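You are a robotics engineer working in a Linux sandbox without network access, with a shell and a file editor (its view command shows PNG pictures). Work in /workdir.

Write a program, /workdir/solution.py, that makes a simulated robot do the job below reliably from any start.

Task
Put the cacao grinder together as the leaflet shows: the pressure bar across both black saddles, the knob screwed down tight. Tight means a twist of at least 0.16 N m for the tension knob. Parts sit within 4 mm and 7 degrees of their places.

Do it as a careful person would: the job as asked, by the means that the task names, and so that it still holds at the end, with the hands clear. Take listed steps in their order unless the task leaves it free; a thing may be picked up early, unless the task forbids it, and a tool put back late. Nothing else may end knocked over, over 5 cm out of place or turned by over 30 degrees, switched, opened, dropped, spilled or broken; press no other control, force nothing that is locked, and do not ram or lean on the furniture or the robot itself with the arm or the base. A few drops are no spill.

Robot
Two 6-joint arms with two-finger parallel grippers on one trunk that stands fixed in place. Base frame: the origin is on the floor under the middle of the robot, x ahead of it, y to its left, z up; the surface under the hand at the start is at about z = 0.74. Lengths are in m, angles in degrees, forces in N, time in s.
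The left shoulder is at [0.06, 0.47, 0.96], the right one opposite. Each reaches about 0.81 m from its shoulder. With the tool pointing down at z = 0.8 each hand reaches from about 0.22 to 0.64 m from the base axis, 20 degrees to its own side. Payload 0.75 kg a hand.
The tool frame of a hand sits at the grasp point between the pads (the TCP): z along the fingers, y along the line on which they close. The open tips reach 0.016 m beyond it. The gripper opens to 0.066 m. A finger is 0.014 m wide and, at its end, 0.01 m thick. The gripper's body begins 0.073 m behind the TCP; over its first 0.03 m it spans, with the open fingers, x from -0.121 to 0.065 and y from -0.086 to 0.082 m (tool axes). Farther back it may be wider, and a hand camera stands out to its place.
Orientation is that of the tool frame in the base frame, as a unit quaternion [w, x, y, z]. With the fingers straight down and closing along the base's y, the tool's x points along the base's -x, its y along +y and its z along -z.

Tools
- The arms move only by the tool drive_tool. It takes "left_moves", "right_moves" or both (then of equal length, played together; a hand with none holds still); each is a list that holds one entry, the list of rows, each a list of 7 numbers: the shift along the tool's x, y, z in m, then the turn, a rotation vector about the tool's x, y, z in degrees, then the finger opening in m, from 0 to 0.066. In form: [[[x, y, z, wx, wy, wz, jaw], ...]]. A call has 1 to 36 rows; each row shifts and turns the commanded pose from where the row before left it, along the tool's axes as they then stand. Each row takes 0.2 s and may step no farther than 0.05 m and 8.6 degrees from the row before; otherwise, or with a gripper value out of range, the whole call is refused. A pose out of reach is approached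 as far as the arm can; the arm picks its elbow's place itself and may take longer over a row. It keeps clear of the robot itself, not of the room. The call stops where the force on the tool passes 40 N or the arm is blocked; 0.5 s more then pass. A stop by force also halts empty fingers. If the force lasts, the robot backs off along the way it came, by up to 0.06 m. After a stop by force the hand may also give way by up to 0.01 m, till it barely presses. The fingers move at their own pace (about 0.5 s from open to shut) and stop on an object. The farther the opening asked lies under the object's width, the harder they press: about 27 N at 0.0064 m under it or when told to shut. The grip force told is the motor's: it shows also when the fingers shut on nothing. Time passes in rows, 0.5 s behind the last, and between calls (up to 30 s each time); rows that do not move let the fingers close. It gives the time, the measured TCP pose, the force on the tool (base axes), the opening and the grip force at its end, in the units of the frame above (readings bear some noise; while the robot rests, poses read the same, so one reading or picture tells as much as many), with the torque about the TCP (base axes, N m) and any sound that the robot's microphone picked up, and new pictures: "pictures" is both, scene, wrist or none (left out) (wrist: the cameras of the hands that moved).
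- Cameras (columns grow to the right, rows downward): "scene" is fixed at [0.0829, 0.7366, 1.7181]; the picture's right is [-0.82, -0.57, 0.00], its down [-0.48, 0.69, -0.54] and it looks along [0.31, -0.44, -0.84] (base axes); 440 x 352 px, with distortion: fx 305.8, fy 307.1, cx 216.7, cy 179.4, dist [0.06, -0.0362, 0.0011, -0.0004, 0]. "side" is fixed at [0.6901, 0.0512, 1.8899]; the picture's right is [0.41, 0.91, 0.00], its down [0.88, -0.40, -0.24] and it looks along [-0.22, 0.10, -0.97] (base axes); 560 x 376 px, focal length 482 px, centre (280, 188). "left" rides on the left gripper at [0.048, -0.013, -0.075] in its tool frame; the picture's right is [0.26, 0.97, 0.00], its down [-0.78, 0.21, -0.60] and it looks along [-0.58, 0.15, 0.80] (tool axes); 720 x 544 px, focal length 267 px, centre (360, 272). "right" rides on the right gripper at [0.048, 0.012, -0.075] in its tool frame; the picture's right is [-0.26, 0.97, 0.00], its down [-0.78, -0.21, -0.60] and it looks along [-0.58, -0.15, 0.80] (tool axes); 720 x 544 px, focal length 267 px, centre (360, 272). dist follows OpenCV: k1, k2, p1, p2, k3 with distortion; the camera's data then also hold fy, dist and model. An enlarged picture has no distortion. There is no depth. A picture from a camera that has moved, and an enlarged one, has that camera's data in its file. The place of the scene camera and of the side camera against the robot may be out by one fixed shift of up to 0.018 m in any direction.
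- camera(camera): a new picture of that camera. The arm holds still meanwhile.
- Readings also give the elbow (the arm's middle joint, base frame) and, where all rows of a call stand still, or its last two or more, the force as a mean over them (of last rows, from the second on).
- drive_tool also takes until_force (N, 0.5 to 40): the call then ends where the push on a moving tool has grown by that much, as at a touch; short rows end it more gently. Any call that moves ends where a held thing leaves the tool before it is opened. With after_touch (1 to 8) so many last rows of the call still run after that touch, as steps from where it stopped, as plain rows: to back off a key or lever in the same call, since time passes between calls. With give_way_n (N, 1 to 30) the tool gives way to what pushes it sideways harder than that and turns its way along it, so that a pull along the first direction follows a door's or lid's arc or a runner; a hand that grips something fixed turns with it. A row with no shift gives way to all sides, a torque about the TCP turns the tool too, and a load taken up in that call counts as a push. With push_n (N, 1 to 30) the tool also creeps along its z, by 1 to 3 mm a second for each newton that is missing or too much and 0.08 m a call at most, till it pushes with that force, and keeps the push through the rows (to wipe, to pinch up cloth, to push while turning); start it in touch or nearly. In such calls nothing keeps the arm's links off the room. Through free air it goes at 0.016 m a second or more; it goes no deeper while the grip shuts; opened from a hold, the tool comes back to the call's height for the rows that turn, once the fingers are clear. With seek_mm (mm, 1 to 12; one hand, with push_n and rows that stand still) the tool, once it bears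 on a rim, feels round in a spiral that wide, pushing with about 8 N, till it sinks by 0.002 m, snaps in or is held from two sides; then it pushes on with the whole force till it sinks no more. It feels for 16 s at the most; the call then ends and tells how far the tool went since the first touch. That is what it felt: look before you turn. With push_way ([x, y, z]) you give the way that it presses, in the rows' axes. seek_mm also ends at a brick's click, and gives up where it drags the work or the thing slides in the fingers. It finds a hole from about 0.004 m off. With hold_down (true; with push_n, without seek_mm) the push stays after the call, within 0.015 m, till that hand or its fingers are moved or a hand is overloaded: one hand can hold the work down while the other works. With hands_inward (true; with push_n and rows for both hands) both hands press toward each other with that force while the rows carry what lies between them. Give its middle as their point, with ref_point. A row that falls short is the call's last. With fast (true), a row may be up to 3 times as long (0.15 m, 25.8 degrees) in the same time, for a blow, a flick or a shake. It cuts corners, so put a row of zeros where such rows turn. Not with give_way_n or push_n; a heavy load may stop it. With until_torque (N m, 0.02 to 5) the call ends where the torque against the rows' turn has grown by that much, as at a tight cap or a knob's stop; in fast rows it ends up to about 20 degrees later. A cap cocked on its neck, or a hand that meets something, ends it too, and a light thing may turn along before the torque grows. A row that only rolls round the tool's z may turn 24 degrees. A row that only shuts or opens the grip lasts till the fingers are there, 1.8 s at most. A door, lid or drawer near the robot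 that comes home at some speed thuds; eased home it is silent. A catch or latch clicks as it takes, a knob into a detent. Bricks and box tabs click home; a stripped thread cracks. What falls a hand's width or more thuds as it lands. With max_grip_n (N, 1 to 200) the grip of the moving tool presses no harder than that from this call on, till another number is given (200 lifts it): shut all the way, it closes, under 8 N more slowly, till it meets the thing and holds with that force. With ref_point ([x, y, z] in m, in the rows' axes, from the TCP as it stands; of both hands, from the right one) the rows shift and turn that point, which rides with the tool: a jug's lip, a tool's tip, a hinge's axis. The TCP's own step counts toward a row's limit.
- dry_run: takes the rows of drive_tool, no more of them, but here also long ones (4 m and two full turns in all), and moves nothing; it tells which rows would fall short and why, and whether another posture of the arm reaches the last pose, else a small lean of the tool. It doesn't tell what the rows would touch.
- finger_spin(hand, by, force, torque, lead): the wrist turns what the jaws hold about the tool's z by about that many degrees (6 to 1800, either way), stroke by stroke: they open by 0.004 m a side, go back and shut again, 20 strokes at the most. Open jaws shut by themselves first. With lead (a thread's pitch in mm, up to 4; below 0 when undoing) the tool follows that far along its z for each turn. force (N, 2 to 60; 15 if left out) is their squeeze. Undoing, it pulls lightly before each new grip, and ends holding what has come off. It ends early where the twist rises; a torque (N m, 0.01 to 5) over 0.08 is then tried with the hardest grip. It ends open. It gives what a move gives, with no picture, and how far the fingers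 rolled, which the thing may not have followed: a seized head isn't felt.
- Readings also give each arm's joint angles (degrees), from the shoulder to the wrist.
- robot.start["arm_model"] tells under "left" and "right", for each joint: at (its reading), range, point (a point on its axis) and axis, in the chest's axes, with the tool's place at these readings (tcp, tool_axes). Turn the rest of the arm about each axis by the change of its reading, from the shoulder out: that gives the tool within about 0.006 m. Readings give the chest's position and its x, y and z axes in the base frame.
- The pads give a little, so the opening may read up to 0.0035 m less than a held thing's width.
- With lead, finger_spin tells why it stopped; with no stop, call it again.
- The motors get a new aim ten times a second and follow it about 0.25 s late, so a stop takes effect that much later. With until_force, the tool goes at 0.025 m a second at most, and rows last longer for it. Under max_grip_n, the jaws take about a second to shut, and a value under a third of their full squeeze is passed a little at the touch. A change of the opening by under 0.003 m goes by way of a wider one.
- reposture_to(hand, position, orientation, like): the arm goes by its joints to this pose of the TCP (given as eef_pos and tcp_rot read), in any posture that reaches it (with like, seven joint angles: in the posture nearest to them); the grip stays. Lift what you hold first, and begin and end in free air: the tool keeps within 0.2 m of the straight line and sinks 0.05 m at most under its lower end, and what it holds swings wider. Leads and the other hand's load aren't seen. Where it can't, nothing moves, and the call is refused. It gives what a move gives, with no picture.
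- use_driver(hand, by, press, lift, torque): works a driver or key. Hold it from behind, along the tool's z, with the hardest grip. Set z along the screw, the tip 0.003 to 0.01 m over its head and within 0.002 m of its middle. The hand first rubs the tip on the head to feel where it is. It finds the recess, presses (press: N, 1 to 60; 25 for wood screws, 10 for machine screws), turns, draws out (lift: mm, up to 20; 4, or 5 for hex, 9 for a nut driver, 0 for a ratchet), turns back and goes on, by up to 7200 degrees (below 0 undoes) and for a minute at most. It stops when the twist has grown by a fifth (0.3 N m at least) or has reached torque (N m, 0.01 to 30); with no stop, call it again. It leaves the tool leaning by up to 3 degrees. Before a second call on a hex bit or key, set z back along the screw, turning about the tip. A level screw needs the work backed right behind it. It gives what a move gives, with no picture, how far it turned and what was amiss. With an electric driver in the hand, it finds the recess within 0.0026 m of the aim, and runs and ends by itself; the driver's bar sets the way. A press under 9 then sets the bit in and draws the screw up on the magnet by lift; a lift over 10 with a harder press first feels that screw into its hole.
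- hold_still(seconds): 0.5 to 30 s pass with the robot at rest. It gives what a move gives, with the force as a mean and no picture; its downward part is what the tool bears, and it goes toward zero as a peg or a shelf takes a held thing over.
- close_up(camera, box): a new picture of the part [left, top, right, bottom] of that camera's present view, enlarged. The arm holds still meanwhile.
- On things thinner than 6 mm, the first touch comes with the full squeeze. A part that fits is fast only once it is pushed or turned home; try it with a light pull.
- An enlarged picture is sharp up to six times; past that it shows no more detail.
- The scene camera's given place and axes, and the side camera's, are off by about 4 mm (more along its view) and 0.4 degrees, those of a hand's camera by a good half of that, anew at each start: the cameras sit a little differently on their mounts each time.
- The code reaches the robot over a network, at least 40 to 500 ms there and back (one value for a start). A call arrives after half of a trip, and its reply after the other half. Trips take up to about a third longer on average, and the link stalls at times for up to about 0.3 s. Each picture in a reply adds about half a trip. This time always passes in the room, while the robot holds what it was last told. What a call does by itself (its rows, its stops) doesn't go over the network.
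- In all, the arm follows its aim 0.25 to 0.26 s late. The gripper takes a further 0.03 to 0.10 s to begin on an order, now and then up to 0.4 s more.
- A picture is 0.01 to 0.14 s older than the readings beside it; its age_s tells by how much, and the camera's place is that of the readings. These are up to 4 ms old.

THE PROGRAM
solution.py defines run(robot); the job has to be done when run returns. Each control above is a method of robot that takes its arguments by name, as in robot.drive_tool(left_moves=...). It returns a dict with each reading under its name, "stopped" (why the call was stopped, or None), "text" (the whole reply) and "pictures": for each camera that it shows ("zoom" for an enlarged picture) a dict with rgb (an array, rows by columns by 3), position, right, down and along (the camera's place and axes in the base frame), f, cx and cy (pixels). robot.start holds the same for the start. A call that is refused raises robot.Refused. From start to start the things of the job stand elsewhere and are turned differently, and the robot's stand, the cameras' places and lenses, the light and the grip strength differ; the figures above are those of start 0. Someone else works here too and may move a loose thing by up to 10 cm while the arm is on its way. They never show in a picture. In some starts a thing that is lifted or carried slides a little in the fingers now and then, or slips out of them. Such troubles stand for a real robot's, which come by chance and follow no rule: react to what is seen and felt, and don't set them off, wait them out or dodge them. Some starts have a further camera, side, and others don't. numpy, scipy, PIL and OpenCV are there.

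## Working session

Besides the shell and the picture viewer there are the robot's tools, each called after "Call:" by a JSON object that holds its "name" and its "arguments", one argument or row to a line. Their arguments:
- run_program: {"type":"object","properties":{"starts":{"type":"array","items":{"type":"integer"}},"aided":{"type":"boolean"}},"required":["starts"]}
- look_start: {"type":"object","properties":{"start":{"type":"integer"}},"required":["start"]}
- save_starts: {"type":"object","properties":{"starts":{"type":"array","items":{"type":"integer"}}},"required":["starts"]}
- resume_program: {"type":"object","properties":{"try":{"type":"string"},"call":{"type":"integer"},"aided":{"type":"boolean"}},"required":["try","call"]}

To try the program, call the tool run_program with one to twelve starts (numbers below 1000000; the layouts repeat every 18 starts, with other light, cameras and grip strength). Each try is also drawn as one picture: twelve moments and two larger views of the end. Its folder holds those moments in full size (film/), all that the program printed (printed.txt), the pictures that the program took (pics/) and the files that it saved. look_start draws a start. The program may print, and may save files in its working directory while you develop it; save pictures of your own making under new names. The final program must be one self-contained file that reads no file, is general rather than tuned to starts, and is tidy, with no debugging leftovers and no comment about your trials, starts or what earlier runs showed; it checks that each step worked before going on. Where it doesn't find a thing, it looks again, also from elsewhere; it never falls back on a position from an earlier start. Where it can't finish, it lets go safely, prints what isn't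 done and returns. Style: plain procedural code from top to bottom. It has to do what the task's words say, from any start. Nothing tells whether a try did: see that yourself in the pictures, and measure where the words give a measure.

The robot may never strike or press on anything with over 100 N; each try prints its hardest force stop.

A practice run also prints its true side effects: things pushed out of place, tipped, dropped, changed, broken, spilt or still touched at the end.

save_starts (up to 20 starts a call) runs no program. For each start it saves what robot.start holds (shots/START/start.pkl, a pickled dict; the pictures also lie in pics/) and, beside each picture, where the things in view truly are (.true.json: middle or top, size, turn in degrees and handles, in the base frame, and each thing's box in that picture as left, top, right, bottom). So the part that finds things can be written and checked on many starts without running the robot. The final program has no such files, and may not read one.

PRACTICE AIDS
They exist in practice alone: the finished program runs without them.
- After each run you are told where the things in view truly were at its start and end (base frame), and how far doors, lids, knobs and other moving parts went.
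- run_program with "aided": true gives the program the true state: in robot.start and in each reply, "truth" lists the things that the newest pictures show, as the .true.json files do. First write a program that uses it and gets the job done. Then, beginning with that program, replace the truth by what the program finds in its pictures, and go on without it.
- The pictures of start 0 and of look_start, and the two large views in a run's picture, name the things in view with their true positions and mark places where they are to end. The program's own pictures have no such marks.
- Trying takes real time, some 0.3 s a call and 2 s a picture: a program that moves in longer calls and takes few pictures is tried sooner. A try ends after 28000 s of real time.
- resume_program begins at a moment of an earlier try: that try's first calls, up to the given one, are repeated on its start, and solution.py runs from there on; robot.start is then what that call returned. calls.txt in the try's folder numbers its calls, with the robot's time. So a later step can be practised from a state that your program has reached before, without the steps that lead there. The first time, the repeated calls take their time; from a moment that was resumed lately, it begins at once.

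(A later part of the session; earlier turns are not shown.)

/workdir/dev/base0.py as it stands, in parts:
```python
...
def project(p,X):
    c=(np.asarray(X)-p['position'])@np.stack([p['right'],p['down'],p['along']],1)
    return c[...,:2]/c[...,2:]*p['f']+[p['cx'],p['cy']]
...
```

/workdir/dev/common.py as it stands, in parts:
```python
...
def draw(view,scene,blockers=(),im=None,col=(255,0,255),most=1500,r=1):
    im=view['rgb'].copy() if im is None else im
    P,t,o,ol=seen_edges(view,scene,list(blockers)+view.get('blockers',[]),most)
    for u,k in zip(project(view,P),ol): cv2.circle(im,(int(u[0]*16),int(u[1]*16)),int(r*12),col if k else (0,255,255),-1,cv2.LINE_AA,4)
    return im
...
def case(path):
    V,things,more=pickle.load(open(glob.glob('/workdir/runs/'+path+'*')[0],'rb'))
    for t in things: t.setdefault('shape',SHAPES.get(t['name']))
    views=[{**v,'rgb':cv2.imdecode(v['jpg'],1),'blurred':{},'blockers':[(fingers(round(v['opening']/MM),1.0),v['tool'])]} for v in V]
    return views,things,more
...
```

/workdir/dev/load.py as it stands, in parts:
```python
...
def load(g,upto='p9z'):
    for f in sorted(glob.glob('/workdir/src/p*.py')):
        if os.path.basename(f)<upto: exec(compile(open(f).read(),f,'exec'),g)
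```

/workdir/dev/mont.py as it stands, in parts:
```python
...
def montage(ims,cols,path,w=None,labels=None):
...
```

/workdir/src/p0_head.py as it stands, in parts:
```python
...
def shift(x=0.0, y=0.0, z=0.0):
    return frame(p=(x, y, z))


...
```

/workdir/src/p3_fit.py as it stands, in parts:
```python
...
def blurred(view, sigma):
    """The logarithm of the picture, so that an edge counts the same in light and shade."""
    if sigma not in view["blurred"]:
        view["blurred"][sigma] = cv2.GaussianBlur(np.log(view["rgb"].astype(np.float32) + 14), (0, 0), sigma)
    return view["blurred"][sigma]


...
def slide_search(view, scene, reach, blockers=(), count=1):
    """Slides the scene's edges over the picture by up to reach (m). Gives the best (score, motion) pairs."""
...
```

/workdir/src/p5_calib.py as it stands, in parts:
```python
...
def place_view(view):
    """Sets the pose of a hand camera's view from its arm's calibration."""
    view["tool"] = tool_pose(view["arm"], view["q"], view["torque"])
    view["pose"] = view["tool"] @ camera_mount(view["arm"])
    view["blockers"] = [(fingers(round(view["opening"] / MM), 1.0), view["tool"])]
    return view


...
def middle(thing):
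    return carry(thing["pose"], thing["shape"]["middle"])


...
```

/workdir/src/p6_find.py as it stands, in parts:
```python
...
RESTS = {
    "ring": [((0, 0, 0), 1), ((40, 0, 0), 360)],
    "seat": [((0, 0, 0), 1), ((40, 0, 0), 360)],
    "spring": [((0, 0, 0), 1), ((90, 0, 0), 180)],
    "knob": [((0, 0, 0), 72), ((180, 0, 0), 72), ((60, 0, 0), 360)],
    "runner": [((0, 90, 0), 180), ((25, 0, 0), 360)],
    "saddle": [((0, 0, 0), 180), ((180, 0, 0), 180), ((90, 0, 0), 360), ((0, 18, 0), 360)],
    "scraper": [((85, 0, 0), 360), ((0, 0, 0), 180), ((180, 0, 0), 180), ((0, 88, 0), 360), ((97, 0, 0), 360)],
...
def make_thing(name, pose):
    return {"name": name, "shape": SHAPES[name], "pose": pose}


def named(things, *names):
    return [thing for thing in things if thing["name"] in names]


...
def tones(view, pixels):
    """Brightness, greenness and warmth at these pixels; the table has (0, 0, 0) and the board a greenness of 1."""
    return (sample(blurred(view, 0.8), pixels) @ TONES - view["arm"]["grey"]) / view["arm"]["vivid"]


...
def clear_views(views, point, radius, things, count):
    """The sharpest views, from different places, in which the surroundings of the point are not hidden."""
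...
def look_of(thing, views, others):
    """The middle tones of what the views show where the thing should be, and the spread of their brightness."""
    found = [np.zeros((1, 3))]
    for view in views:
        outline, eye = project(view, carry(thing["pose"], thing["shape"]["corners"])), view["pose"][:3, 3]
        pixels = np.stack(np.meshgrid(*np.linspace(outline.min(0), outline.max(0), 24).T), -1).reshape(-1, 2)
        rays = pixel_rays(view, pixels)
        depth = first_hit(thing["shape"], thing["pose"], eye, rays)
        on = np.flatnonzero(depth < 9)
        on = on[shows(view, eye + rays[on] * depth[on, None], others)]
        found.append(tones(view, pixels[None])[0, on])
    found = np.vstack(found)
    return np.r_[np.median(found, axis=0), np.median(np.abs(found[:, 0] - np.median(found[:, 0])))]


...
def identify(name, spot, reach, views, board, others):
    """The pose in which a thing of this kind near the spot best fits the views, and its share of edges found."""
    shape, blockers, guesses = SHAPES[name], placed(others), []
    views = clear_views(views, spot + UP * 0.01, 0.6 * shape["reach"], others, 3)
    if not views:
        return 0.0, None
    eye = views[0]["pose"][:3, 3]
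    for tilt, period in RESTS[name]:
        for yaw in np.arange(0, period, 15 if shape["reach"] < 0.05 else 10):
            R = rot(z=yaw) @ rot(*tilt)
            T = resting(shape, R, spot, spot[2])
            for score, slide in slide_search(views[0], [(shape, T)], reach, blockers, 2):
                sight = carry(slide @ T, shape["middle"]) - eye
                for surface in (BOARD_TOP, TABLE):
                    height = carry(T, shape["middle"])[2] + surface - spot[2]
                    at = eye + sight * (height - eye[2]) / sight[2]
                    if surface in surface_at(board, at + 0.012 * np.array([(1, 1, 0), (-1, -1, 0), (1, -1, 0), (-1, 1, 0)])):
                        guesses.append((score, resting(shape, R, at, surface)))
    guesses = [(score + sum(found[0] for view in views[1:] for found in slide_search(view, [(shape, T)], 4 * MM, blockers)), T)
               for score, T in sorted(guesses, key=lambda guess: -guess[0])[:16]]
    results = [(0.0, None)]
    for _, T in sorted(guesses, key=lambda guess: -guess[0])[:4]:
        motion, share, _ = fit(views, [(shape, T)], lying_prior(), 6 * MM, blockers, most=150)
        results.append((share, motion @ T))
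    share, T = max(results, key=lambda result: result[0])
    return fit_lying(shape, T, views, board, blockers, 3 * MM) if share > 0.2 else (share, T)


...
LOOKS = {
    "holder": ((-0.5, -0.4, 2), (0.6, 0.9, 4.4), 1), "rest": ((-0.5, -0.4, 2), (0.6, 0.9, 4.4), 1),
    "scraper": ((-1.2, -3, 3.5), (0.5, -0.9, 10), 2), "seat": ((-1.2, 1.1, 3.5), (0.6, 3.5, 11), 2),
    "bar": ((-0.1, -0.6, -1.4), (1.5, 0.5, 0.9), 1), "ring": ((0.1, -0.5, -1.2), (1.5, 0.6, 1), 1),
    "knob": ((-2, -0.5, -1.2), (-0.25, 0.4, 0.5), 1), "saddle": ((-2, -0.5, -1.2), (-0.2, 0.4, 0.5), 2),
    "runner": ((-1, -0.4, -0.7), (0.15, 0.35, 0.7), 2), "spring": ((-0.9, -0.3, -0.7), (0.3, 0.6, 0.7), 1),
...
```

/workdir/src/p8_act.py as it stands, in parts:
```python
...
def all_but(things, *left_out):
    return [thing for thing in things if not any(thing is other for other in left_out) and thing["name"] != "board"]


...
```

```bash
cd /workdir/dev; cat >> common.py <<'E'

def looks(run,*calls):
    V=[]
    for c in calls:
        v,things,more=case(f'{run}/cases/{c:03d}_look')
        for x in v: g,vi=more['tone'][x['hand']=='right']; x['arm']={'grey':g,'vivid':vi,'hand':x['hand']}
        V.append(v)
    return V,things,more
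E
ls ../runs/034_start11/cases ../runs/034_start8/cases | tr '\n' ' '; cat mont.py; cat ../src/p3_fit.py
```

```text
../runs/034_start11/cases: 078_survey.pkl 081_look.pkl 084_look.pkl 087_look.pkl 090_look.pkl 093_look.pkl 096_look.pkl 100_look.pkl 103_look.pkl 106_look.pkl 109_look.pkl 112_look.pkl 115_look.pkl 118_look.pkl 121_look.pkl 124_look.pkl 127_look.pkl 131_look.pkl 135_look.pkl 138_look.pkl 141_look.pkl 144_look.pkl 147_look.pkl 150_lying_knob.pkl 157_hold_knob.pkl 158_carrier.pkl  ../runs/034_start8/cases: 077_survey.pkl 080_look.pkl 083_look.pkl 086_look.pkl 089_look.pkl 093_look.pkl 096_look.pkl 099_look.pkl 103_look.pkl 105_lying_knob.pkl 111_hold_knob.pkl 112_carrier.pkl import cv2,numpy as np
def montage(ims,cols,path,w=None,labels=None):
    ims=[im if im.ndim==3 else np.dstack([im]*3) for im in ims]
    if w: ims=[cv2.resize(im,(w,int(w*ims[0].shape[0]/ims[0].shape[1])),interpolation=cv2.INTER_AREA if w<im.shape[1] else cv2.INTER_CUBIC) for im in ims]
    ims=[np.ascontiguousarray(im).astype(np.uint8) for im in ims]
    if labels:
        for im,l in zip(ims,labels): cv2.putText(im,str(l),(3,14),0,0.45,(255,255,0),1,cv2.LINE_AA)
    while len(ims)%cols: ims.append(np.zeros_like(ims[0]))
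    cv2.imwrite(path,np.vstack([np.hstack(ims[i:i+cols]) for i in range(0,len(ims),cols)])[...,::-1])


# ---------------------------------------------------------------- fitting shapes to pictures
# A view holds a picture and its camera's pose. A scene is a list of (shape, pose).

def make_view(picture, pose=None):
    if pose is None:
        pose = frame(np.stack([picture["right"], picture["down"], picture["along"]], 1), picture["position"])
        pose[:3, :3] = Rotation.from_matrix(pose[:3, :3]).as_matrix()
    return {"rgb": picture["rgb"], "pose": pose, "f": picture["f"], "blurred": {},
            "centre": np.array([picture["cx"], picture["cy"]]) - 0.5}


def project(view, points):
    local = carry(inv(view["pose"]), points)
    return local[..., :2] / np.maximum(local[..., 2:], 1e-3) * view["f"] + view["centre"]


def pixel_rays(view, pixels):
    flat = (np.asarray(pixels, float) - view["centre"]) / view["f"]
    return np.concatenate([flat, np.ones(flat.shape[:-1] + (1,))], -1) @ view["pose"][:3, :3].T


def in_picture(view, pixels, margin=3):
    height, width = view["rgb"].shape[:2]
    return ((pixels >= margin) & (pixels < [width - margin, height - margin])).all(-1)


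def blurred(view, sigma):
    """The logarithm of the picture, so that an edge counts the same in light and shade."""
    if sigma not in view["blurred"]:
        view["blurred"][sigma] = cv2.GaussianBlur(np.log(view["rgb"].astype(np.float32) + 14), (0, 0), sigma)
    return view["blurred"][sigma]


def sample(image, pixels):
    pixels = pixels.astype(np.float32)
    return cv2.remap(image, pixels[..., 0], pixels[..., 1], cv2.INTER_LINEAR, borderMode=cv2.BORDER_REPLICATE)


def in_the_way(scene, eye, points):
    """The placed shapes that come near enough to the lines of sight to hide some of the points."""
    if not len(scene) or not len(points):
        return []
    target = (points.min(0) + points.max(0)) / 2 - eye
    middles = np.array([T[:3, :3] @ shape["middle"] + T[:3, 3] for shape, T in scene]) - eye
    along = np.clip(middles @ target / (target @ target), 0, 1)
    room = norm(middles - along[:, None] * target, axis=1) - norm(np.ptp(points, axis=0)) / 2
    return [(shape, T) for (shape, T), free in zip(scene, room) if free < shape["reach"]]


def seen_edges(view, scene, blockers=(), most=400):
    """The scene's edge samples that the view shows: points, tangents, outward ways, and which are outlines."""
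    eye, rows = view["pose"][:3, 3], []
    for shape, T in scene:
        edges = shape["edges"]
        sight = unit(carry(inv(T), eye) - edges[:, :3])
        front1, front2 = (sight * edges[:, 6:9]).sum(1) > 0, (sight * edges[:, 9:12]).sum(1) > 0
        keep = (front1 != front2) | (front1 & front2 & (edges[:, 13] == 0))
        keep &= in_picture(view, project(view, carry(T, edges[:, :3])), 5)
        edges, sight, outline = edges[keep], sight[keep], (front1 != front2)[keep]
        n1, n2, bevel = edges[:, 6:9], edges[:, 9:12], edges[:, 12:13]
        across = np.cross(edges[:, 3:6], sight)
        weight = norm(across, axis=1) * edges[:, 14]
        across = unit(across) * np.sign((across * (n1 + n2)).sum(1))[:, None]
        outward = np.where(outline[:, None], across, unit(n1 + n2))
        points = edges[:, :3] + bevel * (outward - (n1 + n2) / (1 + (n1 * n2).sum(1))[:, None])
        rows.append(np.column_stack([carry(T, points), edges[:, 3:6] @ T[:3, :3].T, outward @ T[:3, :3].T, outline,
                                     weight / norm(carry(T, points) - eye, axis=1) * shape.get("weight", 1),
                                     carry(T, edges[:, :3] + 0.3 * MM * unit(n1 + n2))]))
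    rows = np.vstack(rows)
    for limit, things in ((3 * most, list(scene) + list(blockers)), (most, ())):
        if len(rows) > limit:
            total = np.cumsum(rows[:, 10])
            rows = rows[np.unique(np.searchsorted(total, (np.arange(limit) + 0.5) / limit * total[-1]))]
            rows[:, 10] = 1
        for shape, T in in_the_way(things, eye, rows[:, 11:]):
            rows = rows[first_hit(shape, T, eye, rows[:, 11:] - eye) > 1]
    return rows[:, :3], rows[:, 3:6], rows[:, 6:9], rows[:, 9] > 0


def image_normals(view, points, tangents):
    pixels = project(view, points)
    along = unit(project(view, points + 1e-4 * tangents) - pixels)
    return pixels, np.stack([-along[:, 1], along[:, 0]], 1)


def find_edges(view, pixels, normals, reach):
    """The three clearest edges within reach pixels of each point along its normal: offsets and strengths.

    An edge counts only if one of its sides is smooth, which rules out the speckles of stone."""
    stride = 1 if reach < 12 else 2 if reach < 30 else 4
    image = blurred(view, 0.8 * stride)
    steps = np.arange(-int(reach / stride) - 9, int(reach / stride) + 10) * stride
    line = pixels[:, None] + steps[:, None] * normals[:, None]
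    along = np.stack([normals[:, 1], -normals[:, 0]], 1)[:, None] * (1.5 + stride)
    strips = np.stack([sample(image, line + k * along) for k in (-1, 0, 1)])
    slopes = strips[:, :, 2:] - strips[:, :, :-2]
    mean = slopes.mean(0)
    strength = np.sqrt((mean ** 2).mean(2)) - 0.7 * np.sqrt(((slopes - mean) ** 2).mean((0, 3)))
    unrest = cv2.blur(np.sqrt((slopes ** 2).mean((0, 3))), (5, 1))
    left, mid, right = strength[:, 7:-9], strength[:, 8:-8], strength[:, 9:-7]
    peak = np.maximum(mid - 0.9 * np.minimum(unrest[:, 2:-14], unrest[:, 14:-2]), 0)
    peak *= (mid >= left) & (mid > right) & in_picture(view, line[:, 9:-9], 1)
    offsets = steps[9:-9] + stride * np.clip(0.5 * (left - right) / np.minimum(left - 2 * mid + right, -1e-9), -1, 1)
    best = np.argsort(-peak, 1)[:, :3]
    peak = np.take_along_axis(peak, best, 1)
    return np.take_along_axis(offsets, best, 1), peak ** 2 / (peak ** 2 + 0.055 ** 2)


def nudge(step, pivot):
    """The motion for a small step (shift, then rotation vector in radians) about the pivot."""
    R = rot(*np.degrees(step[3:]))
    return frame(R, pivot + step[:3] - R @ pivot)


def spread(shifts, turns, axes=np.eye(3)):
    """The information matrix of a pose that is known to so many mm and degrees along the given axes."""
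    info = np.zeros((6, 6))
    info[:3, :3] = axes @ np.diag(np.broadcast_to(np.array(shifts) * MM, 3) ** -2.0) @ axes.T
    info[3:, 3:] = axes @ np.diag(np.broadcast_to(np.radians(turns), 3) ** -2.0) @ axes.T
    return info


def edge_slopes(view, points, normals, pivot):
    """How each point moves along its image normal with a small step of the scene about the pivot."""
    R, eye = view["pose"][:3, :3], view["pose"][:3, 3]
    local = (points - eye) @ R
    pull = np.column_stack([normals, -(normals * local[:, :2]).sum(1) / local[:, 2]]) * (view["f"] / local[:, 2:]) @ R.T
    return np.hstack([pull, np.cross(points - pivot, pull)])


def fit(views, scene, prior, reach, blockers=(), start=None, pivot=None, most=400):
    """Moves the scene as one body until its edges lie on the pictures' edges.

    reach is how far off (m) an edge may be at first. Gives the motion, the share of edges found and the
    information matrix of the result about the pivot."""
    motion = np.eye(4) if start is None else start
    pivot = carry(scene[0][1], scene[0][0]["middle"]) if pivot is None else pivot
    pixel = min(norm(pivot - view["pose"][:3, 3]) / view["f"] for view in views)
    reach, share, info = max(reach / pixel, 4.0), 0.0, prior
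    while True:
        found = []
        for view in views:
            placed = [(shape, motion @ T) for shape, T in scene]
            points, tangents, _, _ = seen_edges(view, placed, list(blockers) + view.get("blockers", []), most)
            if len(points) >= 8:
                pixels, normals = image_normals(view, points, tangents)
                offsets, strengths = find_edges(view, pixels, normals, reach)
                targets = (pixels * normals).sum(1)[:, None] + offsets
                found.append((view, carry(inv(motion), points), normals, targets, strengths))
        if not found:
            return motion, 0.0, prior
        for width in np.maximum(reach * np.array([0.5, 0.4, 0.3, 0.22, 0.16]), 0.9):
            centre = carry(motion, pivot)
            info = prior.copy()
            pull = -prior @ np.r_[centre - pivot, np.radians(rotvec(motion))]
            support = []
            for view, points, normals, targets, strengths in found:
                points = carry(motion, points)
                miss = targets - (project(view, points) * normals).sum(1)[:, None]
                weights = strengths * np.exp(-0.5 * (miss / width) ** 2)
                weights *= 0.12 / width ** 2 / (weights.sum(1, keepdims=True) + 0.3)
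                slopes = edge_slopes(view, points, normals, centre)
                info += slopes.T @ (slopes * weights.sum(1, keepdims=True))
                pull += slopes.T @ (weights * miss).sum(1)
                support.append((strengths * np.exp(-0.5 * (miss / max(1.3, 0.25 * MM / pixel)) ** 2)).max(1))
            motion = nudge(np.linalg.solve(info, pull), centre) @ motion
            share = np.concatenate(support).mean()
        if reach <= 4:
            return motion, share, info
        reach = max(reach * 0.42, 4.0)


def edge_maps(view, scale):
    """For eight directions, how clearly the shrunken picture has an edge across that direction."""
    if ("maps", scale) not in view["blurred"]:
        small = cv2.resize(blurred(view, 0.8), None, fx=1 / scale, fy=1 / scale, interpolation=cv2.INTER_AREA)
        gx, gy = cv2.Sobel(small, -1, 1, 0) / 4, cv2.Sobel(small, -1, 0, 1) / 4
        xx, xy, yy = (cv2.GaussianBlur(product.mean(2), (0, 0), 0.8) for product in (gx * gx, gx * gy, gy * gy))
        total, angles = xx + yy, np.arange(8) * np.pi / 4
        maps = [((xx - yy) * np.cos(a) + 2 * xy * np.sin(a)) / (total + 0.08 ** 2) for a in angles]
        maps = np.maximum(np.array(maps, np.float32), 0) ** 2
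        view["blurred"]["maps", scale] = np.pad(maps, ((0, 0), (60, 62), (60, 62)), constant_values=0.1)
    return view["blurred"]["maps", scale]


def slide_search(view, scene, reach, blockers=(), count=1):
    """Slides the scene's edges over the picture by up to reach (m). Gives the best (score, motion) pairs."""
    points, tangents, _, _ = seen_edges(view, scene, list(blockers) + view.get("blockers", []), 250)
    if len(points) < 8:
        return []
    pixels, normals = image_normals(view, points, tangents)
    middle = points.mean(0)
    depth = carry(inv(view["pose"]), middle)[2]
    scale = int(np.clip(np.ptp(pixels, axis=0).max() / 70, 1, 6))
    span = int(min(reach / depth * view["f"] / scale + 1, 60))
    maps = edge_maps(view, scale)[:, 60 - span:, 60 - span:]
    cells = np.round((pixels + 0.5) / scale - 0.5).astype(int)
    ways = np.round(np.arctan2(normals[:, 1], normals[:, 0]) / (np.pi / 8)).astype(int) % 8
    score = np.zeros((2 * span + 1, 2 * span + 1), np.float32)
    for way, (x, y) in zip(ways.tolist(), cells.tolist()):
        score += maps[way, y:y + 2 * span + 1, x:x + 2 * span + 1]
    score /= len(cells)
    ys, xs = np.nonzero(score >= cv2.dilate(score, np.ones((5, 5))))
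    results = []
    for i in np.argsort(-score[ys, xs])[:count]:
        slide = np.array([xs[i] - span, ys[i] - span, 0]) * scale * depth / view["f"]
        results.append((score[ys[i], xs[i]], frame(p=view["pose"][:3, :3] @ slide)))
    return results
```

```bash
cd /workdir/dev; cat > i1.py <<'E'
from common import *
C=[('034_start11',100,103,'spring'),('034_start8',80,83,'spring'),('034_start8',99,103,'spring'),('034_start11',106,109,'runner'),('034_start11',131,135,'runner'),('029_start12',86,89,'spring')]
ims=[];L=[]
for run,a,b,name in C:
    V,things,more=looks(run,a,b); views=[v[1] for v in V]; board=named(things,'board')[0]; spot=more['point']-0.01*UP
    share,T=identify(name,spot,0.006+SHAPES[name]['reach'],views,board,all_but(things))
    th={**make_thing(name,T),'share':share}; look=look_of(th,views,all_but(things)) if T is not None else None
    print(run,name,round(share,2),None if T is None else ((middle(th)*1000).round(),T[2,2].round(2)),look)
    for v in views: ims.append(draw(v,[(SHAPES[name],T)],most=120,r=2) if T is not None else v['rgb']); L.append(f'{run} {name} {share:.2f}')
montage(ims,4,'/tmp/m.png',400,L)
E
python i1.py
```

```text
034_start11 spring 0.44 (array([609., 146., 764.]), np.float64(1.0)) [-0.163  0.154  0.115  0.251]
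034_start8 spring 0.48 (array([375., 297., 764.]), np.float64(1.0)) [-0.303  0.17  -0.063  0.213]
034_start8 spring 0.56 (array([281.,  90., 760.]), np.float64(-0.0)) [-0.68  -0.014  0.247  0.35 ]
034_start11 runner 0.21 (array([345., 485., 779.]), np.float64(-0.0)) [-0.173 -0.095 -0.13   0.21 ]
034_start11 runner 0.27 (array([246., -53., 776.]), np.float64(0.06)) [-0.306  0.066 -0.074  0.297]
029_start12 spring 0.51 (array([329., 715., 765.]), np.float64(1.0)) [-0.233  0.075  0.199  0.229]
```

View /tmp/m.png

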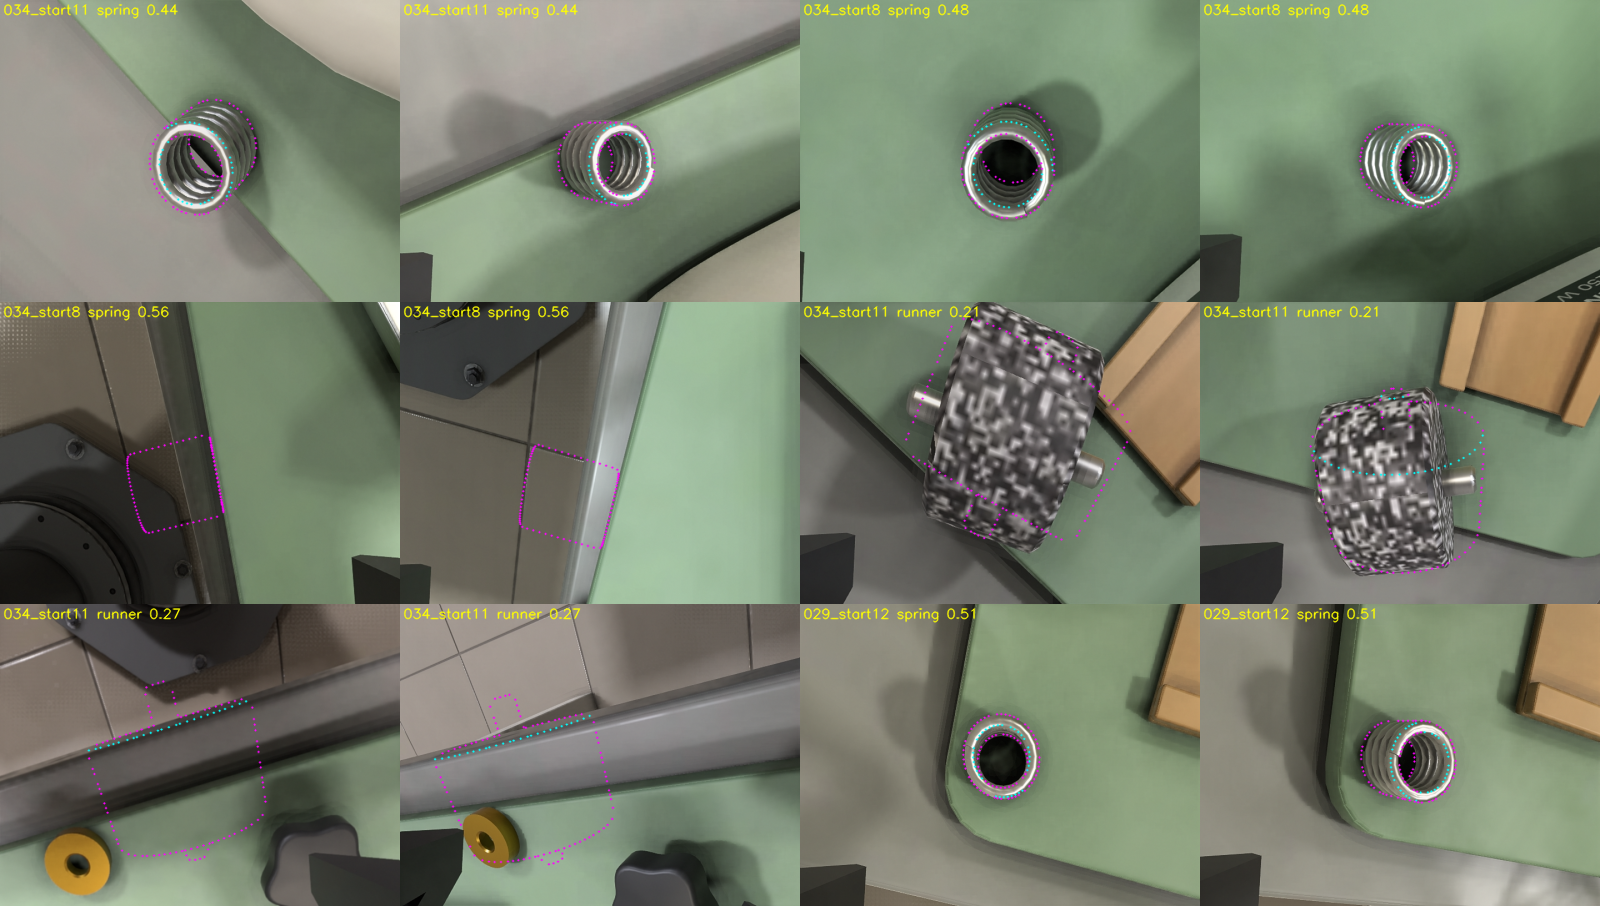

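```bash
cd /workdir/dev; cat ../src/p5_calib.py | sed -n 1,36p; cat >> common.py <<'E'

def surveyed(run,k=0):
    V,E=pickle.load(open(sorted(glob.glob(f'/workdir/runs/{run}*/cases/*_survey.pkl'))[k],'rb'))
    arms={h:{'hand':h,'side':1 if h=='left' else -1,'errors':USUAL_ERRORS.copy(),'eye':E[h],'load':0.0} for h in E}
    views=[place_view({**v,'rgb':cv2.imdecode(v['jpg'],1),'blurred':{},'arm':arms[v['hand']]}) for v in V]; n=len(V)//3
    wide,sharp=views[:n],views[n:]; arms=list(arms.values())
    cp=sorted(glob.glob(f'/workdir/runs/{run}*/cp/*.pkl'),key=lambda f:int(os.path.basename(f)[:-4]))
    A,things,_,_=pickle.load(open(cp[0],'rb'))
    for a,b in zip(arms,A): a.update(b)
    for t in things: t.setdefault('shape',SHAPES.get(t['name']))
    for v in views: place_view(v)
    return arms,wide,sharp,things
E
cat > i2.py <<'E'
from common import *
def stone(view,point):
    mm=view['f']*MM/norm(point-view['pose'][:3,3]); k=min(1,1.6/mm)
    light=cv2.resize(blurred(view,0.8).mean(2),None,fx=k,fy=k,interpolation=cv2.INTER_AREA); mm*=k
    gx,gy=cv2.Sobel(light,-1,1,0)*mm/8,cv2.Sobel(light,-1,0,1)*mm/8
    xx,xy,yy=(cv2.GaussianBlur(p,(0,0),1.3*mm) for p in(gx*gx,gx*gy,gy*gy))
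    l2=np.sqrt(np.maximum((xx+yy)/2-np.hypot((xx-yy)/2,xy),0))
    return cv2.resize(l2,view['rgb'].shape[1::-1])
ims=[]
V,things,more=looks('034_start11',106,109); P=more['point']
for v in [V[0][1],V[1][1]]: ims+=[v['rgb'],np.clip(stone(v,P)*2000,0,255)]
for run in('034_start11','029_start12','029_start2'):
    arms,wide,sharp,things=surveyed(run)
    for r in named(things,'runner')[:1] if '11' not in run else [{'pose':shift(0.346,0.486,0.78),'shape':SHAPES['runner']}]:
        for v in clear_views(wide+sharp,middle(r),0.02,[],2):
            u=project(v,middle(r)).astype(int); c=lambda im:cv2.resize(cv2.getRectSubPix(im,(240,181),u.astype(float)),(720,544))
            ims+=[c(v['rgb']),c(np.uint8(np.clip(stone(v,middle(r))*2000,0,255)))]
montage(ims,4,'/tmp/m.png',330)
E
python i2.py
```

```text
# ---------------------------------------------------------------- looking, and calibrating the arms by what they see
# A thing is a dict with its name, shape and pose. A sighting is a thing's pose in a view's camera frame.

TABLE, BOARD_TOP = 0.740, 0.754


@functools.cache
def fingers(opening, grown):
    return model(*finger(1, opening, grown), *finger(-1, opening, grown))


def place_view(view):
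    """Sets the pose of a hand camera's view from its arm's calibration."""
    view["tool"] = tool_pose(view["arm"], view["q"], view["torque"])
    view["pose"] = view["tool"] @ camera_mount(view["arm"])
    view["blockers"] = [(fingers(round(view["opening"] / MM), 1.0), view["tool"])]
    return view


def hand_view(arm, picture):
    return place_view({**make_view(picture), "arm": arm, "q": arm["q"], "opening": arm["opening"],
                       "torque": gravity_torque(arm, arm["q"])})


def find_fingers(arm, views):
    """Corrects the camera's place in the hand by where the dark fingers stand in these pictures of one zoom."""
    shape = fingers(round(views[0]["opening"] / MM, 1), 0.0)
    tips = {**shape, "edges": shape["edges"][shape["edges"][:, 2] > -0.03]}
    bright = {**views[0], "rgb": np.sort([view["rgb"] for view in views], axis=0)[-2], "pose": arm["eye"],
              "blockers": [], "blurred": {}}
    start = slide_search(bright, [(tips, np.eye(4))], 6 * MM)[0][1]
    motion, share, _ = fit([bright], [(tips, np.eye(4))], spread(4, 0.1), 3 * MM, start=start, pivot=np.zeros(3))
    if share > 0.5:
        arm["eye"] = shift(*-motion[:3, 3]) @ arm["eye"]
```

View /tmp/m.png

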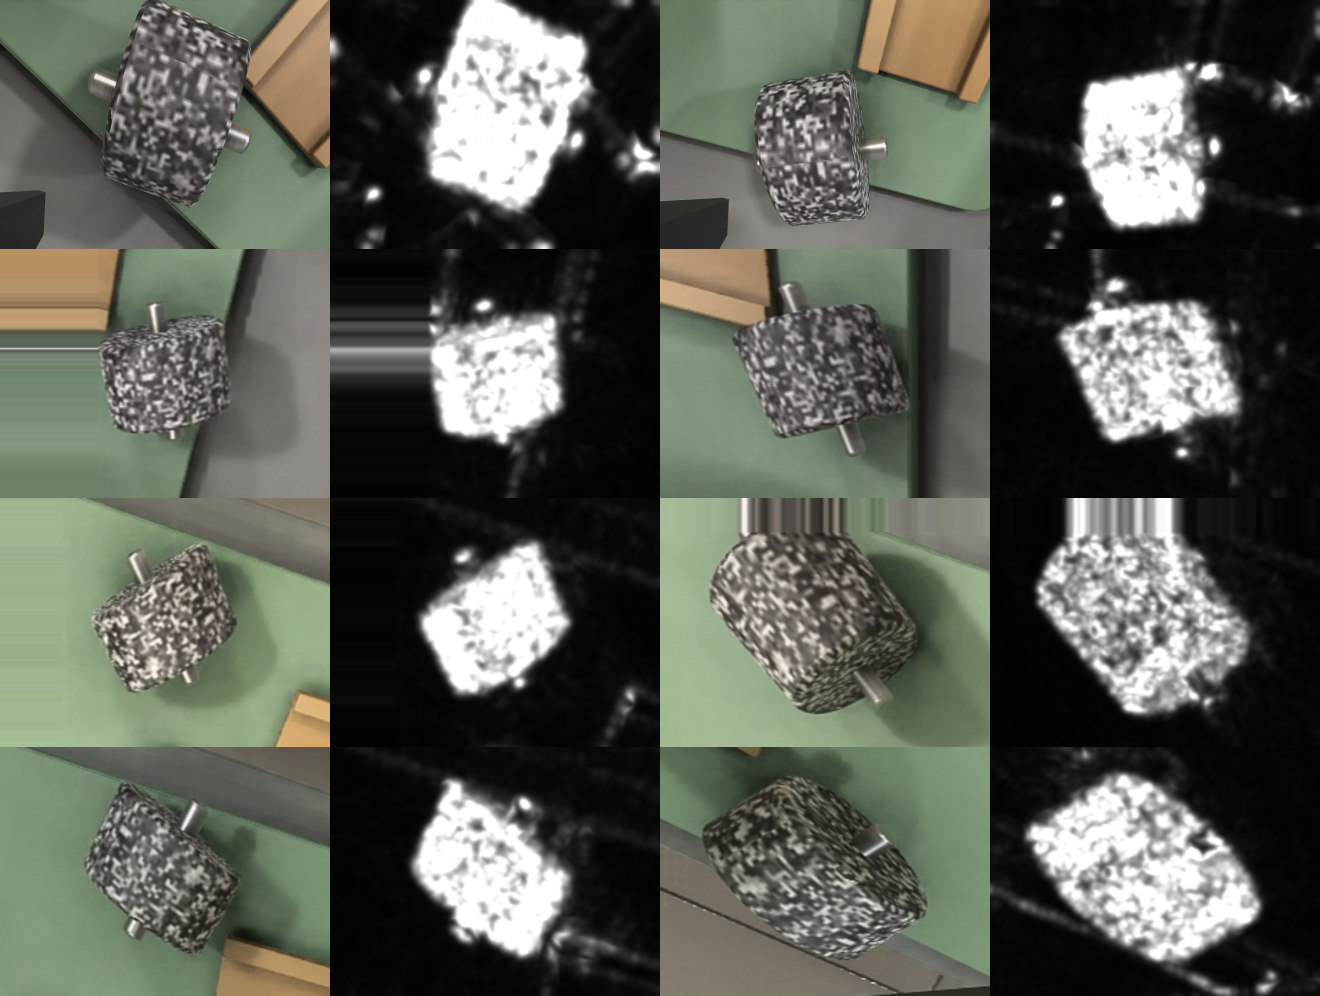

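```bash
cd /workdir; python - <<'E'
p='src/p6_find.py'; s=open(p).read()
s=s.replace('''    """The middle tones of what the views show where the thing should be, and the spread of their brightness."""
    found = [np.zeros((1, 3))]
''','''    """The middle tones of what the views show where the thing should be, and how much its brightness changes in 1.2 mm."""
    found = [np.zeros((1, 4))]
''')
s=s.replace('''        found.append(tones(view, pixels[None])[0, on])
    found = np.vstack(found)
    return np.r_[np.median(found, axis=0), np.median(np.abs(found[:, 0] - np.median(found[:, 0])))]
''','''        steps = np.array([(0, 0), (1, 0), (0, 1), (-1, 0), (0, -1)]) * 1.2 * MM * view["f"] / norm(middle(thing) - eye)
        seen = tones(view, pixels + steps[:, None])[:, on]
        found.append(np.column_stack([seen[0], np.abs(seen[1:] - seen[0])[..., 0].mean(0)]))
    return np.median(np.vstack(found), axis=0)


def stone_blackened(view, point):
    """The view with the speckled stone near the point painted black, which leaves only its outline."""
    zoom = min(1, 1.6 * norm(point - view["pose"][:3, 3]) / (view["f"] * MM))
    light = cv2.resize(blurred(view, 0.8).mean(2), None, fx=zoom, fy=zoom, interpolation=cv2.INTER_AREA)
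    per_mm = zoom * view["f"] * MM / norm(point - view["pose"][:3, 3])
    gx, gy = cv2.Sobel(light, -1, 1, 0) * per_mm / 8, cv2.Sobel(light, -1, 0, 1) * per_mm / 8
    xx, xy, yy = (cv2.GaussianBlur(product, (0, 0), 1.3 * per_mm) for product in (gx * gx, gx * gy, gy * gy))
    speckled = np.uint8((xx + yy) / 2 - np.hypot((xx - yy) / 2, xy) > 0.04 ** 2)
    for way, size in ((cv2.MORPH_CLOSE, 3), (cv2.MORPH_OPEN, 8), (cv2.MORPH_ERODE, 2)):
        speckled = cv2.morphologyEx(speckled, way, cv2.getStructuringElement(cv2.MORPH_ELLIPSE, (int(size * per_mm) | 1,) * 2))
    speckled = cv2.resize(255 * speckled, view["rgb"].shape[1::-1]) > 127
    return {**view, "rgb": view["rgb"] * ~speckled[..., None], "blurred": {}}
''')
s=s.replace('''    eye = views[0]["pose"][:3, 3]
    for tilt, period in RESTS[name]:''','''    eye, plain = views[0]["pose"][:3, 3], [stone_blackened(view, spot) if name == "runner" else view for view in views]
    for tilt, period in RESTS[name]:''')
s=s.replace("for score, slide in slide_search(views[0], [(shape, T)], reach, blockers, 2):","for score, slide in slide_search(plain[0], [(shape, T)], reach, blockers, 2):")
s=s.replace("for view in views[1:] for found in slide_search(view, [(shape, T)], 4 * MM, blockers)), T)","for view in plain[1:] for found in slide_search(view, [(shape, T)], 4 * MM, blockers)), T)")
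s=s.replace('''((90, 0, 0), 360), ((0, 18, 0), 360)],''','''((90, 0, 0), 360), ((0, 18, 0), 360), ((0, 90, 0), 360)],''')
open(p,'w').write(s)
E
cd dev; python i1.py; cat > i3.py <<'E'
from common import *
for run in sys.argv[1:]:
    arms,wide,sharp,things=surveyed(run); board=named(things,'board')[0]; L=[]
    for t in things:
        if t['name'] in LOOKS and t['name'] not in('holder','rest'):
            o=all_but(things,t); L.append(f"{t['name'][:4]} {look_of(t,clear_views(wide+sharp,middle(t),0.6*t['shape']['reach'],o,3),o)[3]:.2f}")
    print(run,' '.join(sorted(L)))
E
python i3.py 029_start2 029_start12 031_start0 031_start6 034_start8 034_start11; cd ..; grep -h "  lying\|  refit" runs/029*/log.txt | awk '{k=$3" "$4; v[k]=v[k]" "$NF} END{for(k in v) print k":"v[k]}' | sort
```

```text
034_start11 spring 0.44 (array([609., 146., 764.]), np.float64(1.0)) [-0.163  0.154  0.115  0.246]
034_start8 spring 0.48 (array([375., 297., 764.]), np.float64(1.0)) [-0.303  0.17  -0.063  0.281]
034_start8 spring 0.56 (array([281.,  90., 760.]), np.float64(-0.0)) [-0.68  -0.014  0.247  0.028]
034_start11 runner 0.49 (array([347., 486., 780.]), np.float64(0.0)) [-0.23  -0.114 -0.097  0.22 ]
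034_start11 runner 0.27 (array([247., -67., 766.]), np.float64(0.06)) [-0.303  0.007 -0.053  0.024]
029_start12 spring 0.51 (array([329., 715., 765.]), np.float64(1.0)) [-0.233  0.075  0.199  0.244]
029_start2 bar 0.00 knob 0.01 ring 0.04 runn 0.15 runn 0.17 sadd 0.01 sadd 0.04 scra 0.00 scra 0.00 seat 0.02 seat 0.04 spri 0.13
029_start12 bar 0.00 knob 0.01 ring 0.04 runn 0.11 runn 0.15 sadd 0.02 sadd 0.02 scra 0.00 scra 0.00 seat 0.02 seat 0.03 spri 0.13
031_start0 bar 0.00 knob 0.02 ring 0.03 runn 0.14 runn 0.16 sadd 0.02 sadd 0.02 scra 0.00 scra 0.00 seat 0.02 seat 0.02 spri 0.12
031_start6 bar 0.00 knob 0.02 ring 0.05 runn 0.10 runn 0.14 sadd 0.01 sadd 0.02 scra 0.00 scra 0.01 seat 0.02 seat 0.03 spri 0.13
034_start8 bar 0.00 knob 0.01 ring 0.06 runn 0.09 runn 0.13 sadd 0.01 sadd 0.04 scra 0.00 scra 0.01 seat 0.02 seat 0.02 spri 0.01
034_start11 bar 0.00 knob 0.01 ring 0.04 runn 0.01 runn 0.15 sadd 0.01 sadd 0.02 scra 0.00 scra 0.00 seat 0.03 seat 0.04
lying bar: 0.67 0.74
lying cradle: 0.75 0.72
lying drum: 0.73 0.72
lying ring: 0.85 0.81
lying runner: 0.58 0.47 0.46 0.46
lying saddle: 0.67 0.72 0.97 0.75 0.9 0.81
lying scraper: 0.79 0.78 0.83 0.75 0.8 0.81 0.8 0.8 0.8 0.81
lying seat: 0.86 0.86 0.91 0.83
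lying spring: 0.61 0.52
refit bar: 0.65 0.71 0.59 0.58 0.57 0.57 0.44 0.36 0.4 0.36 0.68
refit cradle: 0.69 0.67 0.73 0.7
refit drum: 0.71 0.84 0.72 0.86
refit ring: 0.75 0.87 0.68 0.87
refit runner: 0.53 0.56 0.48 0.57 0.54 0.59 0.39 0.38 0.28 0.39 0.29 0.35 0.34 0.29 0.55
refit saddle: 0.7 0.74 0.74 0.76 0.56 0.52 0.5 0.66 0.84 0.81 0.67 0.8
refit scraper: 0.88 0.7 0.84 0.8 0.81 0.83 0.89 0.78 0.83 0.87 0.74
refit seat: 0.91 0.93 0.84 0.89 0.86 0.85 0.91 0.9
refit spring: 0.61 0.66 0.6 0.63 0.74
```

```bash
cd /workdir; ls; wc -l src/*.py
```

```text
dev
ov.py
pics
runs
shots
solution.py
src
start0
tr.py
    62 src/p0_head.py
   138 src/p1_shape.py
    64 src/p2_parts.py
   210 src/p3_fit.py
   229 src/p4_arm.py
   113 src/p5_calib.py
   389 src/p6_find.py
   435 src/p7_plan.py
   483 src/p8_act.py
   204 src/p9_main.py
  2327 total
```

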